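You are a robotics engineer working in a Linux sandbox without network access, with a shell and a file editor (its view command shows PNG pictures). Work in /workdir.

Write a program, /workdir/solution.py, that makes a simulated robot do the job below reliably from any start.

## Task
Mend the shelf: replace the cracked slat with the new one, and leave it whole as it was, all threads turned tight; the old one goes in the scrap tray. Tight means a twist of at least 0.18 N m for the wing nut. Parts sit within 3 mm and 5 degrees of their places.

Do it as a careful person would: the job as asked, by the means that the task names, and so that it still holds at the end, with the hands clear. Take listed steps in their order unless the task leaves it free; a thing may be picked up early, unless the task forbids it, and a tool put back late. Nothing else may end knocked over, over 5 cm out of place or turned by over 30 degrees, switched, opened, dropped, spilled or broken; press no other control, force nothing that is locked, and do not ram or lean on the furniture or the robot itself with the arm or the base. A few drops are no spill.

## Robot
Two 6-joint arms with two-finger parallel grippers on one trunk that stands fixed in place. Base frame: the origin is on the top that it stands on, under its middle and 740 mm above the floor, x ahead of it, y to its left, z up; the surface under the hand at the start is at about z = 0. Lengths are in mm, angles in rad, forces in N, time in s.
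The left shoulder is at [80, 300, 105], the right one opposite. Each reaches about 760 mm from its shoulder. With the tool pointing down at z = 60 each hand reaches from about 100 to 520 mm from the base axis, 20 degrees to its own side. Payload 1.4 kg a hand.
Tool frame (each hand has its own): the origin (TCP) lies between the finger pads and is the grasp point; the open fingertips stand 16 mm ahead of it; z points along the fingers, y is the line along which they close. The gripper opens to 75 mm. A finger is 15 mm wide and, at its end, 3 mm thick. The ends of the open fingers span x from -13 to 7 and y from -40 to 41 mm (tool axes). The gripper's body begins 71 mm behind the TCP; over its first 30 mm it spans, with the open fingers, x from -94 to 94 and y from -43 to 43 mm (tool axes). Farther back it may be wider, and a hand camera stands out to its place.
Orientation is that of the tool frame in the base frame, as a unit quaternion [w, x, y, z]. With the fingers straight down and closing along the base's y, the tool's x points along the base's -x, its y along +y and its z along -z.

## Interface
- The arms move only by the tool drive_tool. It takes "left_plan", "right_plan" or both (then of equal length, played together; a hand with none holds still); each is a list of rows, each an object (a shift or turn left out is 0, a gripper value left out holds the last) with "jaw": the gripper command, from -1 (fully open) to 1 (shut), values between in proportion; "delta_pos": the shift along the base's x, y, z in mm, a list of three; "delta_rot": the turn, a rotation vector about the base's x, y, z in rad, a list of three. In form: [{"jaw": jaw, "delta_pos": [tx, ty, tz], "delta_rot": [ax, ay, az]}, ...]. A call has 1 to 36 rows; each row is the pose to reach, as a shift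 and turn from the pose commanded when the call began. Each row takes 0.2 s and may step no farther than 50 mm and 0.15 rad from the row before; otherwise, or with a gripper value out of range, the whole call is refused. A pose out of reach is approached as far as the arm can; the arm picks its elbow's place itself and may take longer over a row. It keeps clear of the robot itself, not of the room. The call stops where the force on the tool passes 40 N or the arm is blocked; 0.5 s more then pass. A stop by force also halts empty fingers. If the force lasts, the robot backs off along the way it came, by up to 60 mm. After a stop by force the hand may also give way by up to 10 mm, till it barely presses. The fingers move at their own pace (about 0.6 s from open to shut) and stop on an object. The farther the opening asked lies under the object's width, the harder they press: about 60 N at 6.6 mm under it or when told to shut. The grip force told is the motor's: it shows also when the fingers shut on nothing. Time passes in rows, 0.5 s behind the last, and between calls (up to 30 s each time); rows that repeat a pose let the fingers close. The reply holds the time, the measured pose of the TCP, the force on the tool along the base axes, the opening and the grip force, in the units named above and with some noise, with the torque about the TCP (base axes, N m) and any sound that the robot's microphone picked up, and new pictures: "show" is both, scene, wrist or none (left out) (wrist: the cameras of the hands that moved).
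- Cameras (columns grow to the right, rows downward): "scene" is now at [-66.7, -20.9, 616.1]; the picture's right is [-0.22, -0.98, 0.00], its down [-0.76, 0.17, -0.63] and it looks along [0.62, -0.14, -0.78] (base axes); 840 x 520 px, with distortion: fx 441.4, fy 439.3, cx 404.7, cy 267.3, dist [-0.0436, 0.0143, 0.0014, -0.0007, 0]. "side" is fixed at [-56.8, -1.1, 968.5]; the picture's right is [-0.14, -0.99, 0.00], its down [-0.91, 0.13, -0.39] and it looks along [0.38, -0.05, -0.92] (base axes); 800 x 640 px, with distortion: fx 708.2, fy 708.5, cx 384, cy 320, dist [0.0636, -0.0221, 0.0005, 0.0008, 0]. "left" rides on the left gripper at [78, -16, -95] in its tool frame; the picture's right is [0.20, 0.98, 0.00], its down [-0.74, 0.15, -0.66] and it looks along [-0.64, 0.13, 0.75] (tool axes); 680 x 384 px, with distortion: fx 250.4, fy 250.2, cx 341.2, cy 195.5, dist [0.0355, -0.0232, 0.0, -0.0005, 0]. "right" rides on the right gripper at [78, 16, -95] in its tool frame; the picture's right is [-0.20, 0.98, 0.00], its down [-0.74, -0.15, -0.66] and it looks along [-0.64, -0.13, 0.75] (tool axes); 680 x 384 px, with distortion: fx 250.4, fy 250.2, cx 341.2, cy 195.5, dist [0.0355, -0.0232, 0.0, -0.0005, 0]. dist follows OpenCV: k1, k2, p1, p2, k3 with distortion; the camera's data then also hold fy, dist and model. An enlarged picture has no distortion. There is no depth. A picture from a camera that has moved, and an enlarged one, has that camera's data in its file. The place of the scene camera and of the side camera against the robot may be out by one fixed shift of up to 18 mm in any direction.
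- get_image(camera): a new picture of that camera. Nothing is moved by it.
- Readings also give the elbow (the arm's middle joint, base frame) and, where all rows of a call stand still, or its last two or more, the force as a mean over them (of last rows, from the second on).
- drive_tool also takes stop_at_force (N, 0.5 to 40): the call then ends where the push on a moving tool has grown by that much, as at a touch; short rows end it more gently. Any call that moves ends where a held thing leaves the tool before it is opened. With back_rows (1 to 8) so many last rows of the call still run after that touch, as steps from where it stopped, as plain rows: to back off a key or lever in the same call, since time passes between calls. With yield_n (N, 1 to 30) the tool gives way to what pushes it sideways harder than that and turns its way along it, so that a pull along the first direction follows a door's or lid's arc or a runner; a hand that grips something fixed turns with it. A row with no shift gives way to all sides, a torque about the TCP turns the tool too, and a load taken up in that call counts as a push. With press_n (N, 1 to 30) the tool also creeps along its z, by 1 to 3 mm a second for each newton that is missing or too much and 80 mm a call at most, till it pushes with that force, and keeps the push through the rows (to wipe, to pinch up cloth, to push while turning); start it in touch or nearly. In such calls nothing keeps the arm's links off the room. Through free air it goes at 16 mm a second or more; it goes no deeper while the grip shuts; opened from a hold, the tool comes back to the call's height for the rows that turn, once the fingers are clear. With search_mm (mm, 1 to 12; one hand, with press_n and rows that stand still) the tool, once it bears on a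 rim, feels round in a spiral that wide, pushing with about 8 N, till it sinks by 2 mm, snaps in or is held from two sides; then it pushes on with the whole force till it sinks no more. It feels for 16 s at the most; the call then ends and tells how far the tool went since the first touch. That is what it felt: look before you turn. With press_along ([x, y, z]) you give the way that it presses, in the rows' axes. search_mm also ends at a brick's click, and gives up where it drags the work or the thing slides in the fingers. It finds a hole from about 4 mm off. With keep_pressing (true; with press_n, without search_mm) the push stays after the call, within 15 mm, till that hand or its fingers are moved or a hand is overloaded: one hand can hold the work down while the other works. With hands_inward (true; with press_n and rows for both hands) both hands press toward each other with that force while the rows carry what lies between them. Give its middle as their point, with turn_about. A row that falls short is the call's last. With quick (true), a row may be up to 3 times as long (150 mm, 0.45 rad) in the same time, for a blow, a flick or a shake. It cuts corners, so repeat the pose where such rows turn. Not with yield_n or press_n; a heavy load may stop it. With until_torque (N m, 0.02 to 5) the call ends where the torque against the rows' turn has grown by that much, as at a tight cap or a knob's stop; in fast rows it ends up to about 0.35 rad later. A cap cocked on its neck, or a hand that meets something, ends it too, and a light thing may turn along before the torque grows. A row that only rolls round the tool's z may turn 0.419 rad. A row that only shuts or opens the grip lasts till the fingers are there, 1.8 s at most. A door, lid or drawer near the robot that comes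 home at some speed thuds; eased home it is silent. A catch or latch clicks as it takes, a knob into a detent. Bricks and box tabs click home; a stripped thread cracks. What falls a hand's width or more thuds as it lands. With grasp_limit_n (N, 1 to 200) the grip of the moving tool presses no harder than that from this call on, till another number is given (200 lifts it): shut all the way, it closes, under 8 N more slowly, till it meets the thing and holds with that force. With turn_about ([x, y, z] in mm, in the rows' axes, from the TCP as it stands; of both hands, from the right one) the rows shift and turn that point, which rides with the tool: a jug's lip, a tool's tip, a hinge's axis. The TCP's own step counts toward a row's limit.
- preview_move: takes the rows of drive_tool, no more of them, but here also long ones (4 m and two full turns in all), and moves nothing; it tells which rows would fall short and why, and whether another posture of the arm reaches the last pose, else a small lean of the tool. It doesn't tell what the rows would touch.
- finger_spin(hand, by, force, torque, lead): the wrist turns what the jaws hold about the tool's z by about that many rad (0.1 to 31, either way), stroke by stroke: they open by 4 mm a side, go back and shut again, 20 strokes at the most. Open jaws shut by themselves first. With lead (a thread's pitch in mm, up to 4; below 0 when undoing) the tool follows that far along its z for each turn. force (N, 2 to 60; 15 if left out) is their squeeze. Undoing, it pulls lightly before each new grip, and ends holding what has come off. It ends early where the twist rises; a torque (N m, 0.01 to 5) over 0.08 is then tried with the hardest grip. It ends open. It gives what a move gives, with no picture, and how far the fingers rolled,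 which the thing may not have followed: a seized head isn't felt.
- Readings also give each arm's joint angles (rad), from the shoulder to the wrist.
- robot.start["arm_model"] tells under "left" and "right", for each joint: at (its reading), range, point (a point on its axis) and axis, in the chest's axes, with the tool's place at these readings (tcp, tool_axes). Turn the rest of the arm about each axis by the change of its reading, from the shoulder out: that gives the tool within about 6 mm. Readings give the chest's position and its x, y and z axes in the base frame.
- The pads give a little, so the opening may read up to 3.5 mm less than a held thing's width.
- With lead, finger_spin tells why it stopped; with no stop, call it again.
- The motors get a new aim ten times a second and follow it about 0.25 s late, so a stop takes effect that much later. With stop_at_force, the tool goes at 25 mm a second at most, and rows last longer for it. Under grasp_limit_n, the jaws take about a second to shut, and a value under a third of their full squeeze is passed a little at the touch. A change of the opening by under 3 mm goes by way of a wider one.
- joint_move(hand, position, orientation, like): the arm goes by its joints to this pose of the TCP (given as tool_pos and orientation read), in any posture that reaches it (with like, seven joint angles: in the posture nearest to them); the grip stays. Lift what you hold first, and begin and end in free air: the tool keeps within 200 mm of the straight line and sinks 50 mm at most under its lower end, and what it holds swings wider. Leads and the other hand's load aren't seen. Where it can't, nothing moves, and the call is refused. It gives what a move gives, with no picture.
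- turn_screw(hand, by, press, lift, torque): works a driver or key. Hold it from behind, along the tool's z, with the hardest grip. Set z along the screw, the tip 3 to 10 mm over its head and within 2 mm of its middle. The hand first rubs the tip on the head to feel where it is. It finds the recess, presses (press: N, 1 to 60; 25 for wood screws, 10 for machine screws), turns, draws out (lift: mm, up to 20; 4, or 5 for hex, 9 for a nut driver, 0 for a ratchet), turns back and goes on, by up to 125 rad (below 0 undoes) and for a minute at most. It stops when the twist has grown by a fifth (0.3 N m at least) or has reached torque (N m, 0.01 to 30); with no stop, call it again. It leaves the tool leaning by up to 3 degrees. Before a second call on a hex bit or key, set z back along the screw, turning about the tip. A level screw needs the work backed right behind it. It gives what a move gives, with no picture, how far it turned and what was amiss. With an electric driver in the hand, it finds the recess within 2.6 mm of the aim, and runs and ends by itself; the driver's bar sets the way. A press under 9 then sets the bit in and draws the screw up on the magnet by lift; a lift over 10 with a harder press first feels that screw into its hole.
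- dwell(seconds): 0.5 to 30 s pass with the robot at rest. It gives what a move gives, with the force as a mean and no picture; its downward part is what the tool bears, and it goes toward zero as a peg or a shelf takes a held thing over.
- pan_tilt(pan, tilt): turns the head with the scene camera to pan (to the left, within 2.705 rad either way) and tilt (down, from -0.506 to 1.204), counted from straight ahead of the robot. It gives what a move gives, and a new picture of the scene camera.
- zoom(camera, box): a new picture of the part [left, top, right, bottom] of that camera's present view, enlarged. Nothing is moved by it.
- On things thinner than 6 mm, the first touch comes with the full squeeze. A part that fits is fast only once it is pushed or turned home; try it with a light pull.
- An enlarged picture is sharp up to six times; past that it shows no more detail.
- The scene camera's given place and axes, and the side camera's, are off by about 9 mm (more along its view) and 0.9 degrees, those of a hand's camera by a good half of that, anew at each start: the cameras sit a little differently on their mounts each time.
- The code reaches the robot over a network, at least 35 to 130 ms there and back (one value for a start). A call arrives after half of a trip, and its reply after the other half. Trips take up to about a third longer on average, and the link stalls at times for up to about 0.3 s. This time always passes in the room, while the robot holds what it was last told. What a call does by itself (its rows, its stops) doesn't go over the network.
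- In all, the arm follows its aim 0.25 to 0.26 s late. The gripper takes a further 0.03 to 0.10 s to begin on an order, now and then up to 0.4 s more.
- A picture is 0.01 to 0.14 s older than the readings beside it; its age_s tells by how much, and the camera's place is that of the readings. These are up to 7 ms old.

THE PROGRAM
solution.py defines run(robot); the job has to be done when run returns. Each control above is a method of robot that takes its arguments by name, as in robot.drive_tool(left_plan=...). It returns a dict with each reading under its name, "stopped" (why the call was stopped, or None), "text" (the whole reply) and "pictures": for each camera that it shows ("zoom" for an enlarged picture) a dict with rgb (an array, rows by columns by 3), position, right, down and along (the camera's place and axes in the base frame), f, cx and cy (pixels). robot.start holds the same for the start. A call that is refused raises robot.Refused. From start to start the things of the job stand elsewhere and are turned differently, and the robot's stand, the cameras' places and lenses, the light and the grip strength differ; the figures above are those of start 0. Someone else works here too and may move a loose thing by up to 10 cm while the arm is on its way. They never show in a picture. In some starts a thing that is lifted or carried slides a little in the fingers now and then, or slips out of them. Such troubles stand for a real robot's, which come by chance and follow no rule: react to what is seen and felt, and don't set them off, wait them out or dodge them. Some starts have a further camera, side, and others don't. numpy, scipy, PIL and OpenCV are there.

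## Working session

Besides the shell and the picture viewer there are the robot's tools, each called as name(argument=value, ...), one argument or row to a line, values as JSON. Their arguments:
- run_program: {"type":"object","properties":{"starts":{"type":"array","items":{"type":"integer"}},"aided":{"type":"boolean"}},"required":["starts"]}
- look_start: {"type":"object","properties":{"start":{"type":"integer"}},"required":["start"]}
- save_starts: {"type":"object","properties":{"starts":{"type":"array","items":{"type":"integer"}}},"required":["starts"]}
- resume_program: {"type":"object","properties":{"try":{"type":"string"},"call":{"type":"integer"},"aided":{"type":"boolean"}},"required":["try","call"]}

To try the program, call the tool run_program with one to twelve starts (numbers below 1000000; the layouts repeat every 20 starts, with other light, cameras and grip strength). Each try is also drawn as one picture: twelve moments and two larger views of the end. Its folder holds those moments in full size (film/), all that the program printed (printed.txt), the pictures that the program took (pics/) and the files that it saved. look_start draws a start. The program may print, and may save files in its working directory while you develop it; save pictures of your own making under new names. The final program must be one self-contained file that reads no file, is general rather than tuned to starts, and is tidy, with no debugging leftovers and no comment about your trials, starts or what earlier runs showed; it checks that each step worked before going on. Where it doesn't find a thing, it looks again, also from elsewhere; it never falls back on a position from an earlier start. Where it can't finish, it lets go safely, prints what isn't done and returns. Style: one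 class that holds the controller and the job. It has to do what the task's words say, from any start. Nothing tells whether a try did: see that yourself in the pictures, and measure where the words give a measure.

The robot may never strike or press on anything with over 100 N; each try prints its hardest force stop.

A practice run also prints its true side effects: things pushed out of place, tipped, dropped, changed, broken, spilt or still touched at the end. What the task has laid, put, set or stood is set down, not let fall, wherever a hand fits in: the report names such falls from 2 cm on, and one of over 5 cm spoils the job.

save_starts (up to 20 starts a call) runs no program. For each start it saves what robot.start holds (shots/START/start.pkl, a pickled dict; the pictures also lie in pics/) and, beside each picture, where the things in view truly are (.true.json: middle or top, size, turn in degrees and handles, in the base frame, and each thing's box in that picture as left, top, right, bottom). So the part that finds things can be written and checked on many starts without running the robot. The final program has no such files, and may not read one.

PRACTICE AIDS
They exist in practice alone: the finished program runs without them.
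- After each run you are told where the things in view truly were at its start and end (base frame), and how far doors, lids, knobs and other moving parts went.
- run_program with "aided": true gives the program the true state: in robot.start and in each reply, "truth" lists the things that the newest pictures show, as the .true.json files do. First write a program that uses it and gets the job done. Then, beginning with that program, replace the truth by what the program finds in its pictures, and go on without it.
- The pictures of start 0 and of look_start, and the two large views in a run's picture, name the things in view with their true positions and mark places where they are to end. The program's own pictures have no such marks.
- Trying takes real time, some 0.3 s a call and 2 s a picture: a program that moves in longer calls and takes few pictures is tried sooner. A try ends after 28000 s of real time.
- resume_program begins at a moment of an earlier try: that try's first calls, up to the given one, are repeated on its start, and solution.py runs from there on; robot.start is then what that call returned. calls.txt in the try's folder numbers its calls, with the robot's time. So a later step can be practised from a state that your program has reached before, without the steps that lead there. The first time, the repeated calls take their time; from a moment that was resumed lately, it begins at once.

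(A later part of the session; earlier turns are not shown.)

```bash
cd /workdir && awk '/checkpoint 17/{f=1} f' runs/008_start0/log.txt | grep -v ' look v' | cut -c1-190 | head -90
```

```text
710 1802s == checkpoint 17
710 1802s  > fasten wing nut
710 1802s   > start_nut wing nut
710 1802s    > pick wing nut
713 1808s      fit v210 wing nut True 0.97/145 [-44.8 34.9 31.6 y-0.3 t0.9] true [-44.  34.  32.] y0 t0
714 1811s     < reach None [-0.6 -0.4  1.   0.2  0.  -0.2]
715 1814s     < ease None [-0.1  0.1  1.   0.3 -0.5  0. ] gap 30.8 F [1.8 0.8 1.6] Tz 0.06
717 1814s      fit v212 wing nut True 0.99/158 [-44.9 35.0 31.7 y-0.2 t0.9] true [-44.  34.  32.] y0 t0
718 1816s     < grasp None [-44.9 35.0 31.7 y-0.2 t0.9] true [-44.  34.  32.] y0 t0 gap 14.5 F [1.3 0.8 1.3] Tz -0.02
719 1819s      < ease None [-1.  -0.6 -1.5 -0.5  0.2  0.1][-45.7 34.2 44.2 y-0.1 t0.4] true [-45.  33.  44.] y0 t1 gap 14.4 F [ 1.9  2.6 -0.6] Tz 0.07
720 1819s     < lifts True [-46.2 33.5 44.6 y-0.2 t0.3] true [-45.  33.  44.] y0 t1 gap 14.4 F [ 1.9  2.6 -0.6] Tz 0.07
721 1821s     < hoist None [-46.2 32.6 67.5 y-0.3 t0.1] true [-46.  33.  67.] y0 t1 gap 14.4 F [ 1.8  2.  -1.3] Tz 0.01
722 1825s    < bring_over None [-94.9 0.3 72.1 y47.6 t0.2] true [-93.   0.  72.] y48 t1 gap 14.4 F [1.4 0.  0.1] Tz 0.03
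724 1825s     fit v215 wing nut True 0.94/124 [-94.4 1.2 71.2 y47.7 t0.7] true [-93.   0.  72.] y48 t1
726 1832s    < reach None [-0.2  0.4 -0.1  0.2 -0.1  0.1]
727 1834s    < ease None [ 2.   2.4  5.9  0.7 -0.6  0.1][-91.8 2.6 62.3 y47.6 t0.9] true [-91.   2.  63.] y48 t0 gap 14.4 F [0.5 1.6 4.1] Tz -0.03
729 1834s     fit v217 wing nut True 0.91/119 [-92.2 3.2 62.3 y47.6 t1.0] true [-91.   2.  63.] y48 t0
730 1842s    < jiggle None [-92.5 3.1 62.5 y47.6 t1.4] true [-92.   2.  63.] y48 t0 gap 14.4 F [0.7 1.8 4.7] Tz -0.03
732 1854s    < ease None [-1.4 -2.5  3.  -0.   0.2  0.1][-94.0 0.5 59.9 y-127.3 t1.5] true [-94.   0.  61.] y233 t0 gap 14.5 F [-1.2 -2.2  0.2] Tz -0.01
733 1857s     < ease None [ 0.2 -1.2 -7.5 -0.7  0.4 -0.2][-94.0 -0.9 61.4 y-127.5 t2.3] true [-93.   0.  62.] y233 t0 gap 14.5 F [-2.8 -1.4 -6.4] Tz -0.05
734 1860s     < ease None [ 0.1 -0.4 -0.  -0.4  0.2  0.1][-94.0 -0.0 59.8 y-127.2 t1.9] true [-94.   1.  61.] y233 t0 gap 14.6 F [-0.7  0.5  0. ] Tz -0.06
734 1860s    < lifts False [-94.0 -0.0 59.8 y-127.2 t1.9] true [-94.   1.  61.] y233 t0 gap 14.6 F [-0.7  0.5  0. ] Tz -0.06
735 1861s   > tighten wing nut
737 1867s     nut v218 True 0.85/100 [-94.0 0.2 60.7 y-127.2 t0.0] true [-94.   1.  61.] y233 t0
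739 1872s     nut v219 True 0.90/121 [-95.2 -0.1 61.0 y-128.0 t0.3] true [-94.   1.  61.] y233 t0
741 1876s     nut v220 True 0.87/110 [-94.8 0.0 61.1 y-128.0 t0.2] true [-94.   1.  61.] y233 t0
742 1878s    < grasp None [-94.8 0.0 61.1 y-128.0 t0.2] true [-94.   0.  61.] y230 t0 gap 14.7 F [-0.6 -1.9  0.3] Tz 0.03
743 1883s    < twist None -175 [-95.9 1.6 60.4 y57.9 t0.5] true [-94.   1.  61.] y55 t0 gap 14.7 F [-3.7 -3.5  0.2] Tz 0.10
746 1891s     nut v221 True 0.87/111 [-94.6 0.3 60.4 y55.0 t0.1] true [-94.   1.  61.] y55 t0
747 1893s    < grasp None [-94.6 0.3 60.4 y55.0 t0.1] true [-95.   1.  61.] y55 t0 gap 39.9 F [-0.5 -0.8 -0.1] Tz 0.00
748 1897s    < twist None -114 [-94.8 -1.5 59.9 y-59.8 t0.9] true [-95.   1.  60.] y-60 t0 gap 39.9 F [1.1 0.5 0.8] Tz 0.09
751 1905s     nut v222 True 0.92/120 [-94.4 0.2 60.6 y-59.0 t0.0] true [-95.   1.  60.] y-60 t0
753 1910s     nut v223 True 0.93/110 [-94.7 0.3 60.5 y-60.1 t0.1] true [-95.   1.  60.] y-60 t0
755 1915s     nut v224 True 0.91/124 [-94.4 0.1 60.6 y-58.7 t0.0] true [-95.   1.  60.] y-60 t0
756 1917s    !! SETBACK in grasp the fingers missed the wing nut
759 1924s     nut v225 True 0.92/98 [-94.5 0.3 60.2 y-60.1 t0.1] true [-95.   1.  60.] y-60 t0
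761 1929s     nut v226 True 0.87/117 [-94.4 0.2 60.6 y-59.0 t0.0] true [-95.   1.  60.] y-60 t0
763 1934s     nut v227 True 0.93/111 [-94.7 0.3 60.5 y-60.1 t0.1] true [-95.   1.  60.] y-60 t0
765 1939s     nut v228 True 0.92/125 [-94.4 0.1 60.7 y-58.9 t0.0] true [-95.   1.  60.] y-60 t0
766 1941s    !! SETBACK in grasp the fingers missed the wing nut
769 1947s     nut v229 True 0.93/100 [-94.5 0.3 60.2 y-60.0 t0.1] true [-95.   1.  60.] y-60 t0
771 1953s     nut v230 True 0.91/122 [-94.4 0.2 60.6 y-58.8 t0.0] true [-95.   1.  60.] y-60 t0
773 1958s     nut v231 True 0.91/108 [-94.7 0.2 60.4 y-59.9 t0.1] true [-95.   1.  60.] y-60 t0
775 1963s     nut v232 True 0.85/116 [-94.4 0.1 60.6 y-58.4 t0.0] true [-95.   1.  60.] y-60 t0
776 1964s    !! SETBACK in grasp the fingers missed the wing nut
779 1971s     nut v233 True 0.95/102 [-94.4 0.3 60.2 y-60.2 t0.1] true [-95.   1.  60.] y-60 t0
781 1976s     nut v234 True 0.92/122 [-94.4 0.1 60.7 y-58.9 t0.0] true [-95.   1.  60.] y-60 t0
783 1981s     nut v235 True 0.92/112 [-94.6 0.2 60.4 y-60.0 t0.1] true [-95.   1.  60.] y-60 t0
785 1986s     nut v236 True 0.89/121 [-94.3 0.2 60.8 y-58.9 t0.0] true [-95.   1.  60.] y-60 t0
786 1988s    !! SETBACK in grasp the fingers missed the wing nut
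789 1995s     nut v237 True 0.92/98 [-94.5 0.3 60.2 y-59.9 t0.1] true [-95.   1.  60.] y-60 t0
791 2000s     nut v238 True 0.89/118 [-94.3 0.1 60.6 y-58.7 t0.0] true [-95.   1.  60.] y-60 t0
793 2005s     nut v239 True 0.90/107 [-94.7 0.3 60.5 y-59.9 t0.1] true [-95.   1.  60.] y-60 t0
795 2010s     nut v240 True 0.92/129 [-94.3 0.1 60.8 y-59.0 t0.0] true [-95.   1.  60.] y-60 t0
796 2011s    !! SETBACK in grasp the fingers missed the wing nut
799 2018s     nut v241 True 0.91/97 [-94.4 0.2 60.3 y-59.8 t0.0] true [-95.   1.  60.] y-60 t0
801 2023s     nut v242 True 0.88/117 [-94.4 0.1 60.6 y-58.7 t0.0] true [-95.   1.  60.] y-60 t0
803 2028s     nut v243 True 0.92/110 [-94.6 0.2 60.5 y-60.1 t0.1] true [-95.   1.  60.] y-60 t0
805 2033s     nut v244 True 0.90/120 [-94.4 0.1 60.7 y-58.9 t0.0] true [-95.   1.  60.] y-60 t0
806 2034s    !! SETBACK in grasp the fingers missed the wing nut
807 2036s   !! SETBACK in tighten a wing nut does not turn as it should
807 2036s   > empty_hand
809 2040s   > search wing nut
812 2044s     choose v246 wing nut True 0.96/163 0.95/161 0.93/158 guess [-94.4 0.1 54.0 y0.0 t0.0] [-95.3 0.7 58.9 y120.5 t0.4] true [-94.   1.  60.] y-60 t0
812 2044s   > unscrew wing nut
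814 2052s     nut v247 True 0.93/100 [-94.1 0.3 59.7 y120.1 t0.0] true [-94.   1.  60.] y-60 t0
816 2058s     nut v248 True 0.89/116 [-94.5 -0.5 60.5 y119.7 t0.1] true [-94.   1.  60.] y-60 t0
817 2060s    < grasp None [-94.5 -0.5 60.5 y119.7 t0.1] true [-94.   1.  60.] y-60 t0 gap 39.8 F [-1.1 -1.3  0.1] Tz -0.02
818 2065s    < twist None 175 [-94.3 -0.2 61.5 y-66.3 t0.1] true [-94.   1.  61.] y114 t0 gap 39.8 F [1.6 2.2 0.2] Tz -0.14
819 2068s     < ease None [-0.2 -0.4 -8.4 -0.3  0.2  0.3][-94.6 -0.7 62.1 y-66.0 t0.2] true [-94.   1.  61.] y114 t0 gap 39.8 F [ 0.  -0.3 -6.3] Tz 0.04
820 2070s     < ease None [-0.5  0.1 -0.  -0.  -0.   0. ][-94.7 -0.1 61.5 y-66.3 t0.1] true [-94.   1.  61.] y114 t0 gap 39.8 F [2.4 3.1 1.6] Tz 0.01
820 2070s    < lifts False [-94.7 -0.1 61.5 y-66.3 t0.1] true [-94.   1.  61.] y114 t0 gap 39.8 F [2.4 3.1 1.6] Tz 0.01
823 2078s     nut v249 True 0.92/110 [-94.3 0.1 60.7 y-66.0 t0.1] true [-94.   1.  61.] y114 t0
825 2081s     nut v250 True 0.91/116 [-94.2 -0.0 60.7 y-66.1 t0.0] true [-94.   1.  61.] y114 t0
826 2082s    < grasp None [-94.2 -0.0 60.7 y-66.1 t0.0] true [-94.   1.  61.] y114 t0 gap 14.8 F [-0.6 -0.5  0.6] Tz 0.04
827 2086s    < twist None 113 [-95.5 0.5 61.1 y46.7 t0.6] true [-94.   1.  61.] y227 t0 gap 14.8 F [-0.7  0.3 -0.3] Tz -0.07
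830 2094s     nut v251 True 0.94/116 [-94.4 -0.2 61.1 y46.5 t0.1] true [-94.   1.  61.] y227 t0
831 2096s    < grasp None [-94.4 -0.2 61.1 y46.5 t0.1] true [-94.   1.  61.] y227 t0 gap 14.9 F [-1.6 -2.9 -0.3] Tz -0.03
832 2100s    < twist None 136 [-96.0 1.6 61.6 y-178.0 t0.7] true [-94.   1.  61.] y3 t1 gap 14.9 F [1.6 1.6 0.9] Tz -0.01
833 2103s     < ease None [-0.8 -1.7  0.1 -0.1  0.2  0. ][-96.8 -0.2 70.7 y-178.0 t0.9] true [-95.  -1.  70.] y3 t1 gap 14.9 F [-1.4  0.1 -0.3] Tz -0.01
834 2103s    < lifts True [-96.4 0.2 70.6 y-177.8 t1.0] true [-95.  -1.  70.] y3 t1 gap 14.9 F [-1.4  0.1 -0.3] Tz -0.01
834 2103s   > set_aside wing nut
834 2103s    > place right
836 2112s     < bring_over None [-49.0 31.8 41.2 y0.1 t0.6] true [-49.  34.  41.] y181 t1 gap 14.9 F [2.1 2.2 0.3] Tz -0.01
838 2112s      fit v254 wing nut True 0.85/113 [-49.0 30.7 40.7 y0.4 t1.3] true [-49.  34.  41.] y181 t1
840 2118s     < reach None [-0.9  0.3 -0.7  0.2  0.  -0.1]
841 2121s     < ease None [-0.7  0.4  3.8 -0.  -0.1  0. ][-48.7 33.3 30.8 y0.0 t0.1] true [-48.  36.  32.] y180 t1 gap 14.9 F [-0.8  0.1  2. ] Tz 0.01
845 2126s      fit v256 wing nut True 0.95/154 [-48.6 33.7 31.3 y0.4 t0.2] true [-48.  36.  32.] y180 t0
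845 2126s   > start_nut wing nut
845 2126s    > pick wing nut
```

```bash
cd /workdir && cat runs/008_start4/log.txt | cut -c1-200; cat runs/008_start4/calls.txt | tail -8 | cut -c1-200; ls runs/008_start4/film runs/008_start4/pics
```

```text
0 0s == checkpoint 1
0 0s  > survey
2 11s   > prepare left
3 11s     cal v1 True 0.62/148 [ 71.6 -13.8 -92.2]
5 17s     look v2 l x1.0 True 0.70/612 [ 0.5 -0.6 -2.4 -0.3  2.2 -3.1]
7 23s     look v3 l x1.0 True 0.54/453 [ 1.4  0.   0.6 -0.5 -0.4  0.1]
9 29s     look v4 l x1.0 True 0.66/599 [ 1.1  1.6  0.6  0.3  0.5 -0.2]
9 29s   > search slat
11 37s     on_table 0.93 [-206.0 -256.0 0.0 y144.0 t0.0]
11 37s    > prepare right
12 37s      cal v5 True 0.87/191 [ 77.   17.4 -91.1]
14 46s      look v6 r x1.0 True 0.62/559 [-6.1 17.5  4.2  3.3 -3.6  2.5]
16 52s      look v7 r x1.0 True 0.57/426 [-1.6 -0.3 -0.3 -0.2 -0.3 -0.1]
18 59s      look v8 r x1.0 True 0.79/605 [-1.2 -0.7 -0.3  0.   0.3  0. ]
19 59s   !! drive_tool stopped in row 18 (right hand): the arm was blocked (forearm on something outside); the commanded pose is now the measured one []
20 64s   !! drive_tool stopped in row 4 (right hand): the arm was blocked (forearm on something outside); the commanded pose is now the measured one []
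20 65s   !! SETBACK in search the right arm is blocked
20 65s  > empty_hand
16 52.7 s get_image
17 59.8 s drive_tool
18 59.9 s get_image
19 64.0 s drive_tool
20 65.2 s drive_tool
21 66.2 s drive_tool
22 69.6 s drive_tool
23 74.7 s drive_tool
runs/008_start4/film:
00_0s.png
01_5s.png
02_11s.png
03_23s.png
04_30s.png
05_38s.png
06_39s.png
07_47s.png
08_53s.png
09_65s.png
10_75s.png
11_75s.png

runs/008_start4/pics:
000_left.json
000_left.png
000_right.json
000_right.png
000_scene.json
000_scene.png
000_side.json
000_side.png
005_zoom.json
005_zoom.png
008_left.json
008_left.png
011_left.json
011_left.png
014_left.json
014_left.png
017_scene.json
017_scene.png
018_zoom.json
018_zoom.png
021_right.json
021_right.png
024_right.json
024_right.png
027_right.json
027_right.png
```

View /workdir/runs/008_start4/film.png

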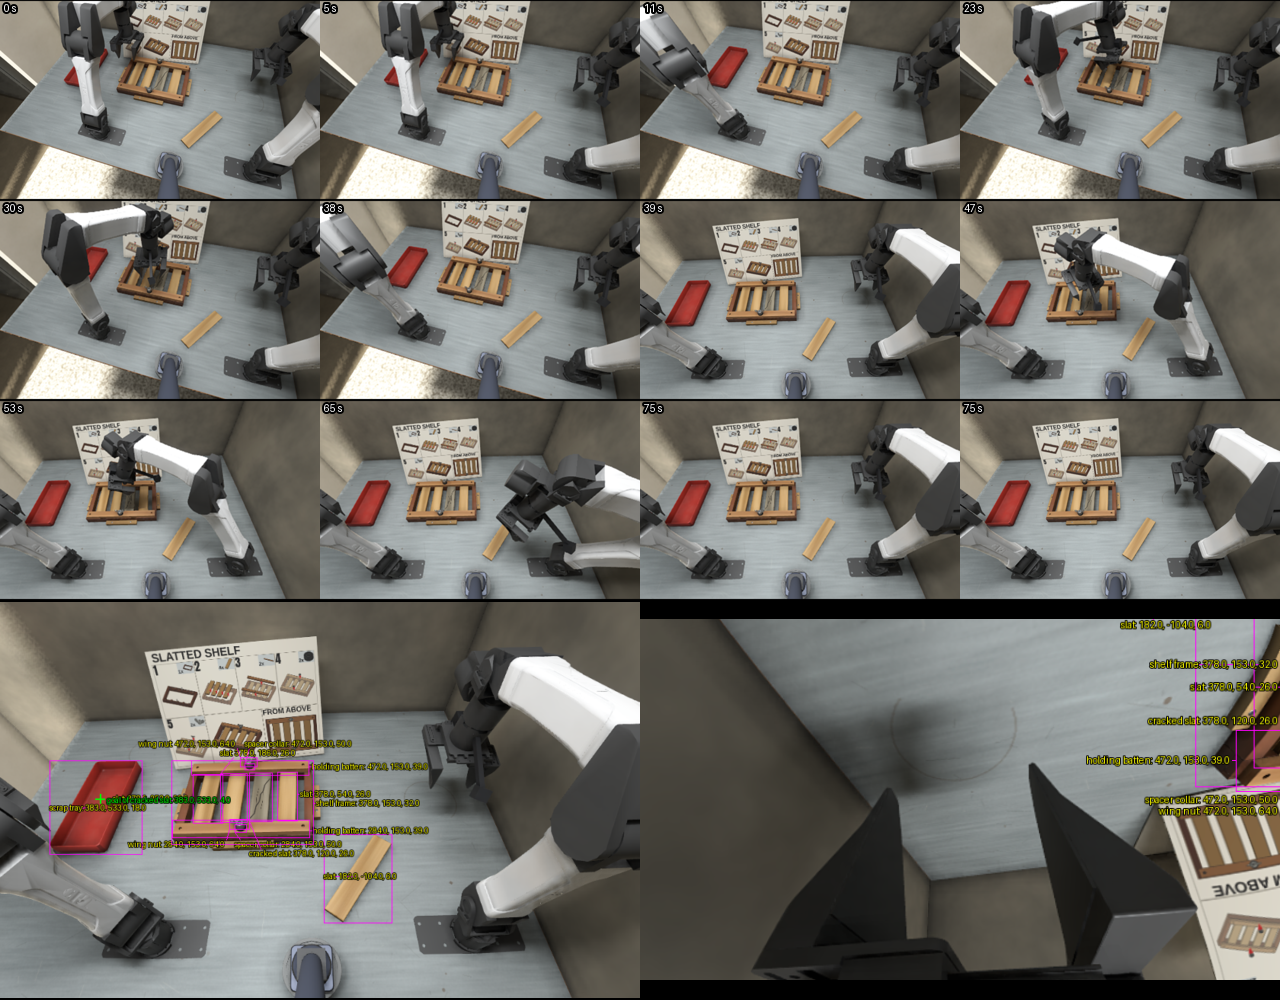

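```bash
cd /workdir && sed -n 255,392p runs/008_start8/log.txt | cut -c1-180 | awk '/checkpoint 8/{f=1} f'
```

```text
348 863s == checkpoint 8
348 863s  > set_aside batten
348 863s   > pick batten
350 869s     look v105 l x1.0 True 0.66/632 [ 0.9  0.1 -0.8 -0.3 -0.1  0.1]
350 869s     fit v105 batten True 0.83/133 [-93.8 0.1 32.1 y0.0 t0.1] true [-93.   0.  32.] y0 t0
351 872s    < reach None [ 0.1 -0.9 -0.2 -0.1 -0.1 -0.1]
352 875s    < ease None [ 0.5 -0.5  0.6 -0.1 -0.2  0.2] gap 42.9 F [ 0.1 -0.8  0.9] Tz -0.01
353 875s     look v106 l x1.0 True 0.56/576 [-0.7 -0.8 -0.4 -0.1  0.1 -0.1]
353 875s     fit v106 batten True 0.80/127 0.82/139 [-93.8 0.1 32.2 y-0.0 t0.1] true [-93.   0.  32.] y0 t0
354 877s    < grasp None [-93.8 0.1 32.2 y-0.0 t0.1] true [-94.   0.  32.] y0 t0 gap 27.6 F [0.8 0.  0.4] Tz 0.03
355 881s     < ease None [-0.5  0.5 -5.7  0.3  0.5  0.2][-94.5 0.7 40.4 y0.2 t0.5] true [-94.   0.  39.] y0 t1 gap 27.6 F [ 0.9 -1.3 -1.7] Tz 0.00
356 881s      look v107 l x1.0 True 0.53/419 [ 0.3 -0.2 -0.1 -0.   0.1 -0.1]
356 881s    < lifts True [-94.2 0.5 40.3 y0.1 t0.6] true [-94.   0.  39.] y0 t1 gap 27.6 F [ 0.9 -1.3 -1.7] Tz 0.00
357 883s    < hoist None [-95.3 1.6 79.7 y0.2 t1.1] true [-95.   1.  77.] y0 t1 gap 27.6 F [-0.2 -0.7 -2.3] Tz 0.00
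357 883s   > place left
358 887s    < bring_over None [-161.4 0.4 9.0 y0.2 t0.1] true [-161.    1.    9.] y0 t0 gap 27.6 F [ 0.   0.9 -0.5] Tz 0.00
359 887s     look v108 l x1.0 True 0.57/403 [ 0.7  0.7  0.8  0.1  0.1 -0.2]
359 887s     fit v108 batten True 0.84/110 [-160.8 0.9 9.4 y0.0 t0.1] true [-161.    1.    9.] y0 t0
362 896s    < reach None [-0.3  0.6 -0.3  0.2  0.  -0.3]
363 899s    < ease None [ 0.8 -0.4  5.4 -0.2 -0.5  0. ][-161.0 -0.4 0.4 y0.0 t0.5] true [-161.    0.    0.] y0 t1 gap 27.6 F [ 1.6 -0.5  3.8] Tz -0.08
366 904s     look v109 l x1.0 True 0.53/385 [-0.8 -0.   0.2 -0.   0.  -0.1]
366 904s     fit v109 batten True 0.90/157 [-160.6 -0.1 0.4 y0.1 t0.6] true [-161.    0.    0.] y0 t0
366 904s == checkpoint 9
366 904s  > set_aside batten
366 904s   > pick batten
368 910s     look v110 l x1.0 True 0.67/437 [ 1.   0.7 -0.1  0.1 -0.1  0.2]
368 910s     fit v110 batten True 0.84/97 [93.5 -0.8 32.2 y0.0 t0.1] true [94. -1. 32.] y0 t0
371 919s    < reach None [ 0.9 -0.2  0.7 -0.2 -0.2  0.1]
372 922s    < ease None [ 0.6 -0.6  2.8 -0.2 -0.3 -0.1] gap 42.3 F [ 1.5 -0.7  1. ] Tz 0.02
373 922s     look v111 l x1.0 True 0.61/433 [-0.9 -0.4 -0.1 -0.  -0.1  0.2]
373 922s     fit v111 batten True 0.59/63 0.59/62 [93.5 -1.0 32.2 y-0.1 t0.1] true [94. -1. 32.] y0 t0
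376 931s    < reach None [ 0.6 -1.9  0.7 -0.1 -0.3 -0.1]
377 933s    < grasp None [93.5 -1.0 32.2 y-0.1 t0.1] true [94. -1. 32.] y0 t0 gap 27.4 F [-0.7 -0.3 -0.7] Tz -0.02
378 936s     < ease None [-1.2  0.7 -1.2 -0.   0.2  0.1][93.0 -0.3 45.1 y-0.1 t0.1] true [93.  0. 45.] y0 t0 gap 27.4 F [-4.2  2.1 -3. ] Tz 0.01
379 936s      look v112 l x1.0 True 0.60/360 [ 0.1 -0.1  0.2 -0.  -0.  -0. ]
379 936s    < lifts True [93.0 -0.4 45.3 y-0.2 t0.2] true [93.  0. 45.] y0 t0 gap 27.4 F [-4.2  2.1 -3. ] Tz 0.01
380 938s    < hoist None [94.6 -1.0 85.5 y-0.2 t0.3] true [94.  0. 85.] y0 t0 gap 27.4 F [-7.2  3.3 -3.4] Tz -0.01
380 938s   > place left
381 945s    < bring_over None [-20.8 -97.3 42.8 y90.1 t0.6] true [-22. -98.  42.] y90 t0 gap 27.4 F [-5.2  7.2 -3.3] Tz -0.03
382 945s     look v113 l x1.0 True 0.62/449 [-0.3 -0.3  0.5 -0.1  0.  -0.1]
382 945s     fit v113 batten True 0.47/73 0.47/78 [-21.2 -97.8 43.1 y90.4 t0.6] true [-22. -98.  42.] y90 t0
385 954s    < reach None [-0.1  0.6 -1.2 -0.   0.2 -0.2]
386 957s    < ease None [-0.1 -0.6  6.  -0.2  0.  -0. ][-20.1 -99.7 33.0 y90.0 t0.2] true [ -21. -100.   32.] y90 t0 gap 27.4 F [ 0.8 -0.5  2. ] Tz 0.02
389 961s     look v114 l x1.0 True 0.64/487 [ 0.1 -0.2 -0.   0.   0.  -0. ]
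389 961s     fit v114 batten True 0.62/84 0.42/74 [-20.5 -99.4 33.0 y89.9 t0.4] true [ -21. -100.   32.] y90 t0
389 961s == checkpoint 10
389 961s  > scrap_old_slat
389 961s   > pick cracked slat
391 966s     look v115 l x1.0 True 0.53/487 [ 0.5  0.2 -0.   0.  -0.1  0.1]
391 966s     fit v115 cracked slat True 0.71/55 0.71/55 [0.1 -33.2 20.1 y-0.1 t0.0] true [  0. -33.  20.] y0 t0
392 969s    < reach None [ 0.4 -0.6  0.5 -0.3 -0.  -0.1]
393 973s    < ease None [-1.4  0.6  2.7  0.  -0.   0.2] gap 59.6 F [-2.8  2.6 -2. ] Tz 0.02
394 973s     look v116 l x1.0 True 0.52/458 [-0.2 -0.   0.5 -0.1 -0.1  0. ]
394 973s     fit v116 cracked slat True 0.66/55 0.62/54 [-0.0 -33.2 20.1 y-0.0 t0.0] true [  0. -33.  20.] y0 t0
397 982s    < reach None [-1.2  2.6 -3.1  0.3  0.3 -0.1]
398 983s    < grasp None [-0.0 -33.2 20.1 y-0.0 t0.0] true [  0. -32.  20.] y0 t0 gap 43.2 F [ 0.7 -0.9 -0.4] Tz 0.01
399 986s     < ease None [-0.7 -0.2 -1.7  0.3  0.2 -0.2][-0.8 -31.7 32.3 y-0.3 t0.4] true [  0. -32.  32.] y0 t0 gap 43.2 F [ 1.7 -0.2 -1.2] Tz -0.03
400 986s      look v117 l x1.0 True 0.53/406 [ 0.2  0.  -0.4  0.   0.   0. ]
400 986s    < lifts True [-0.6 -31.6 31.9 y-0.3 t0.5] true [  0. -32.  32.] y0 t0 gap 43.2 F [ 1.7 -0.2 -1.2] Tz -0.03
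401 989s    < hoist None [-0.8 -31.7 80.1 y-0.4 t0.8] true [ -1. -31.  79.] y0 t1 gap 43.2 F [ 1.9 -1.4 -1.2] Tz -0.04
401 989s   > place left
402 996s    < bring_over None [-4.4 380.1 50.5 y-0.0 t1.1] true [ -2. 381.  52.] y0 t1 gap 43.2 F [-1.2 -1.5 -1.2] Tz 0.01
403 996s     look v118 l x1.0 False 0.60/32 [-0.4  0.  -0.5  0.   0.1 -0. ]
403 996s     fit v118 scrap tray True 0.48/76 0.53/85 [-2.0 378.2 -3.3 y0.0 t0.7] true [  5. 380.   0.] y0 t0
404 1000s    < bring_over None [-1.1 378.3 51.2 y-0.2 t0.8] true [  1. 379.  54.] y0 t1 gap 43.2 F [ 0.6  0.3 -0.3] Tz 0.00
405 1000s     look v119 l x1.0 False 0.49/27 0.85/42 [-0.  0. -0.  0.  0. -0.]
405 1000s     fit v119 cracked slat True 0.89/86 [-0.8 378.2 51.4 y-0.1 t0.7] true [  1. 379.  54.] y0 t1
406 1003s    < reach None [ 0.4  0.3  0.6  0.2 -0.2  0.1]
407 1006s    < ease None [-0.1 -0.   0.7  0.2 -0.3 -0. ][-2.1 378.2 37.3 y0.0 t0.7] true [  0. 379.  40.] y0 t1 gap 43.2 F [-0.9  0.2 -0.3] Tz 0.01
408 1009s    < ease None [ 1.  -0.3  2.3 -0.2 -0.3 -0. ][-0.9 377.9 30.6 y-0.0 t0.4] true [  2. 379.  34.] y0 t0 gap 43.2 F [-1.1 -1.  -0.6] Tz 0.00
409 1011s    < ease None [ 2.9  0.9  1.8  0.  -0.7 -0. ][1.1 379.1 23.5 y0.0 t0.6] true [  3. 381.  27.] y0 t1 gap 43.2 F [0.9 0.7 0.7] Tz 0.01
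410 1014s    < ease None [ 0.3 -0.6  0.6 -0.2 -0.2 -0. ][-1.7 377.5 15.1 y-0.0 t0.5] true [  1. 379.  18.] y0 t0 gap 43.2 F [-6.5 -2.1 -2.1] Tz 0.04
411 1016s    < ease None [ 0.7 -0.4 -0.4 -0.1 -0.4  0.1][-1.2 377.8 5.7 y0.1 t0.5] true [  1. 379.   9.] y0 t0 gap 43.2 F [-0.2 -0.5 -0.2] Tz 0.01
412 1019s    < ease None [ 0.6 -0.7  5.6  0.  -0.5 -0. ][-1.3 377.5 2.4 y0.0 t0.6] true [  1. 380.   6.] y0 t1 gap 43.2 F [-1.2  0.6 -0.5] Tz -0.02
412 1019s   !! SETBACK in place the cracked slat does not go down
412 1019s   > empty_hand
413 1022s     < ease None [-1.8 -1.6 -3.4 -0.3  0.5 -0. ][-3.3 375.8 10.9 y-0.0 t0.5] true [  0. 377.  13.] y0 t1 gap 43.2 F [-1.  -0.6 -1.2] Tz 0.04
414 1022s      look v120 l x1.0 False 0.43/12 0.83/10 [-0.  0. -0.  0.  0. -0.]
```

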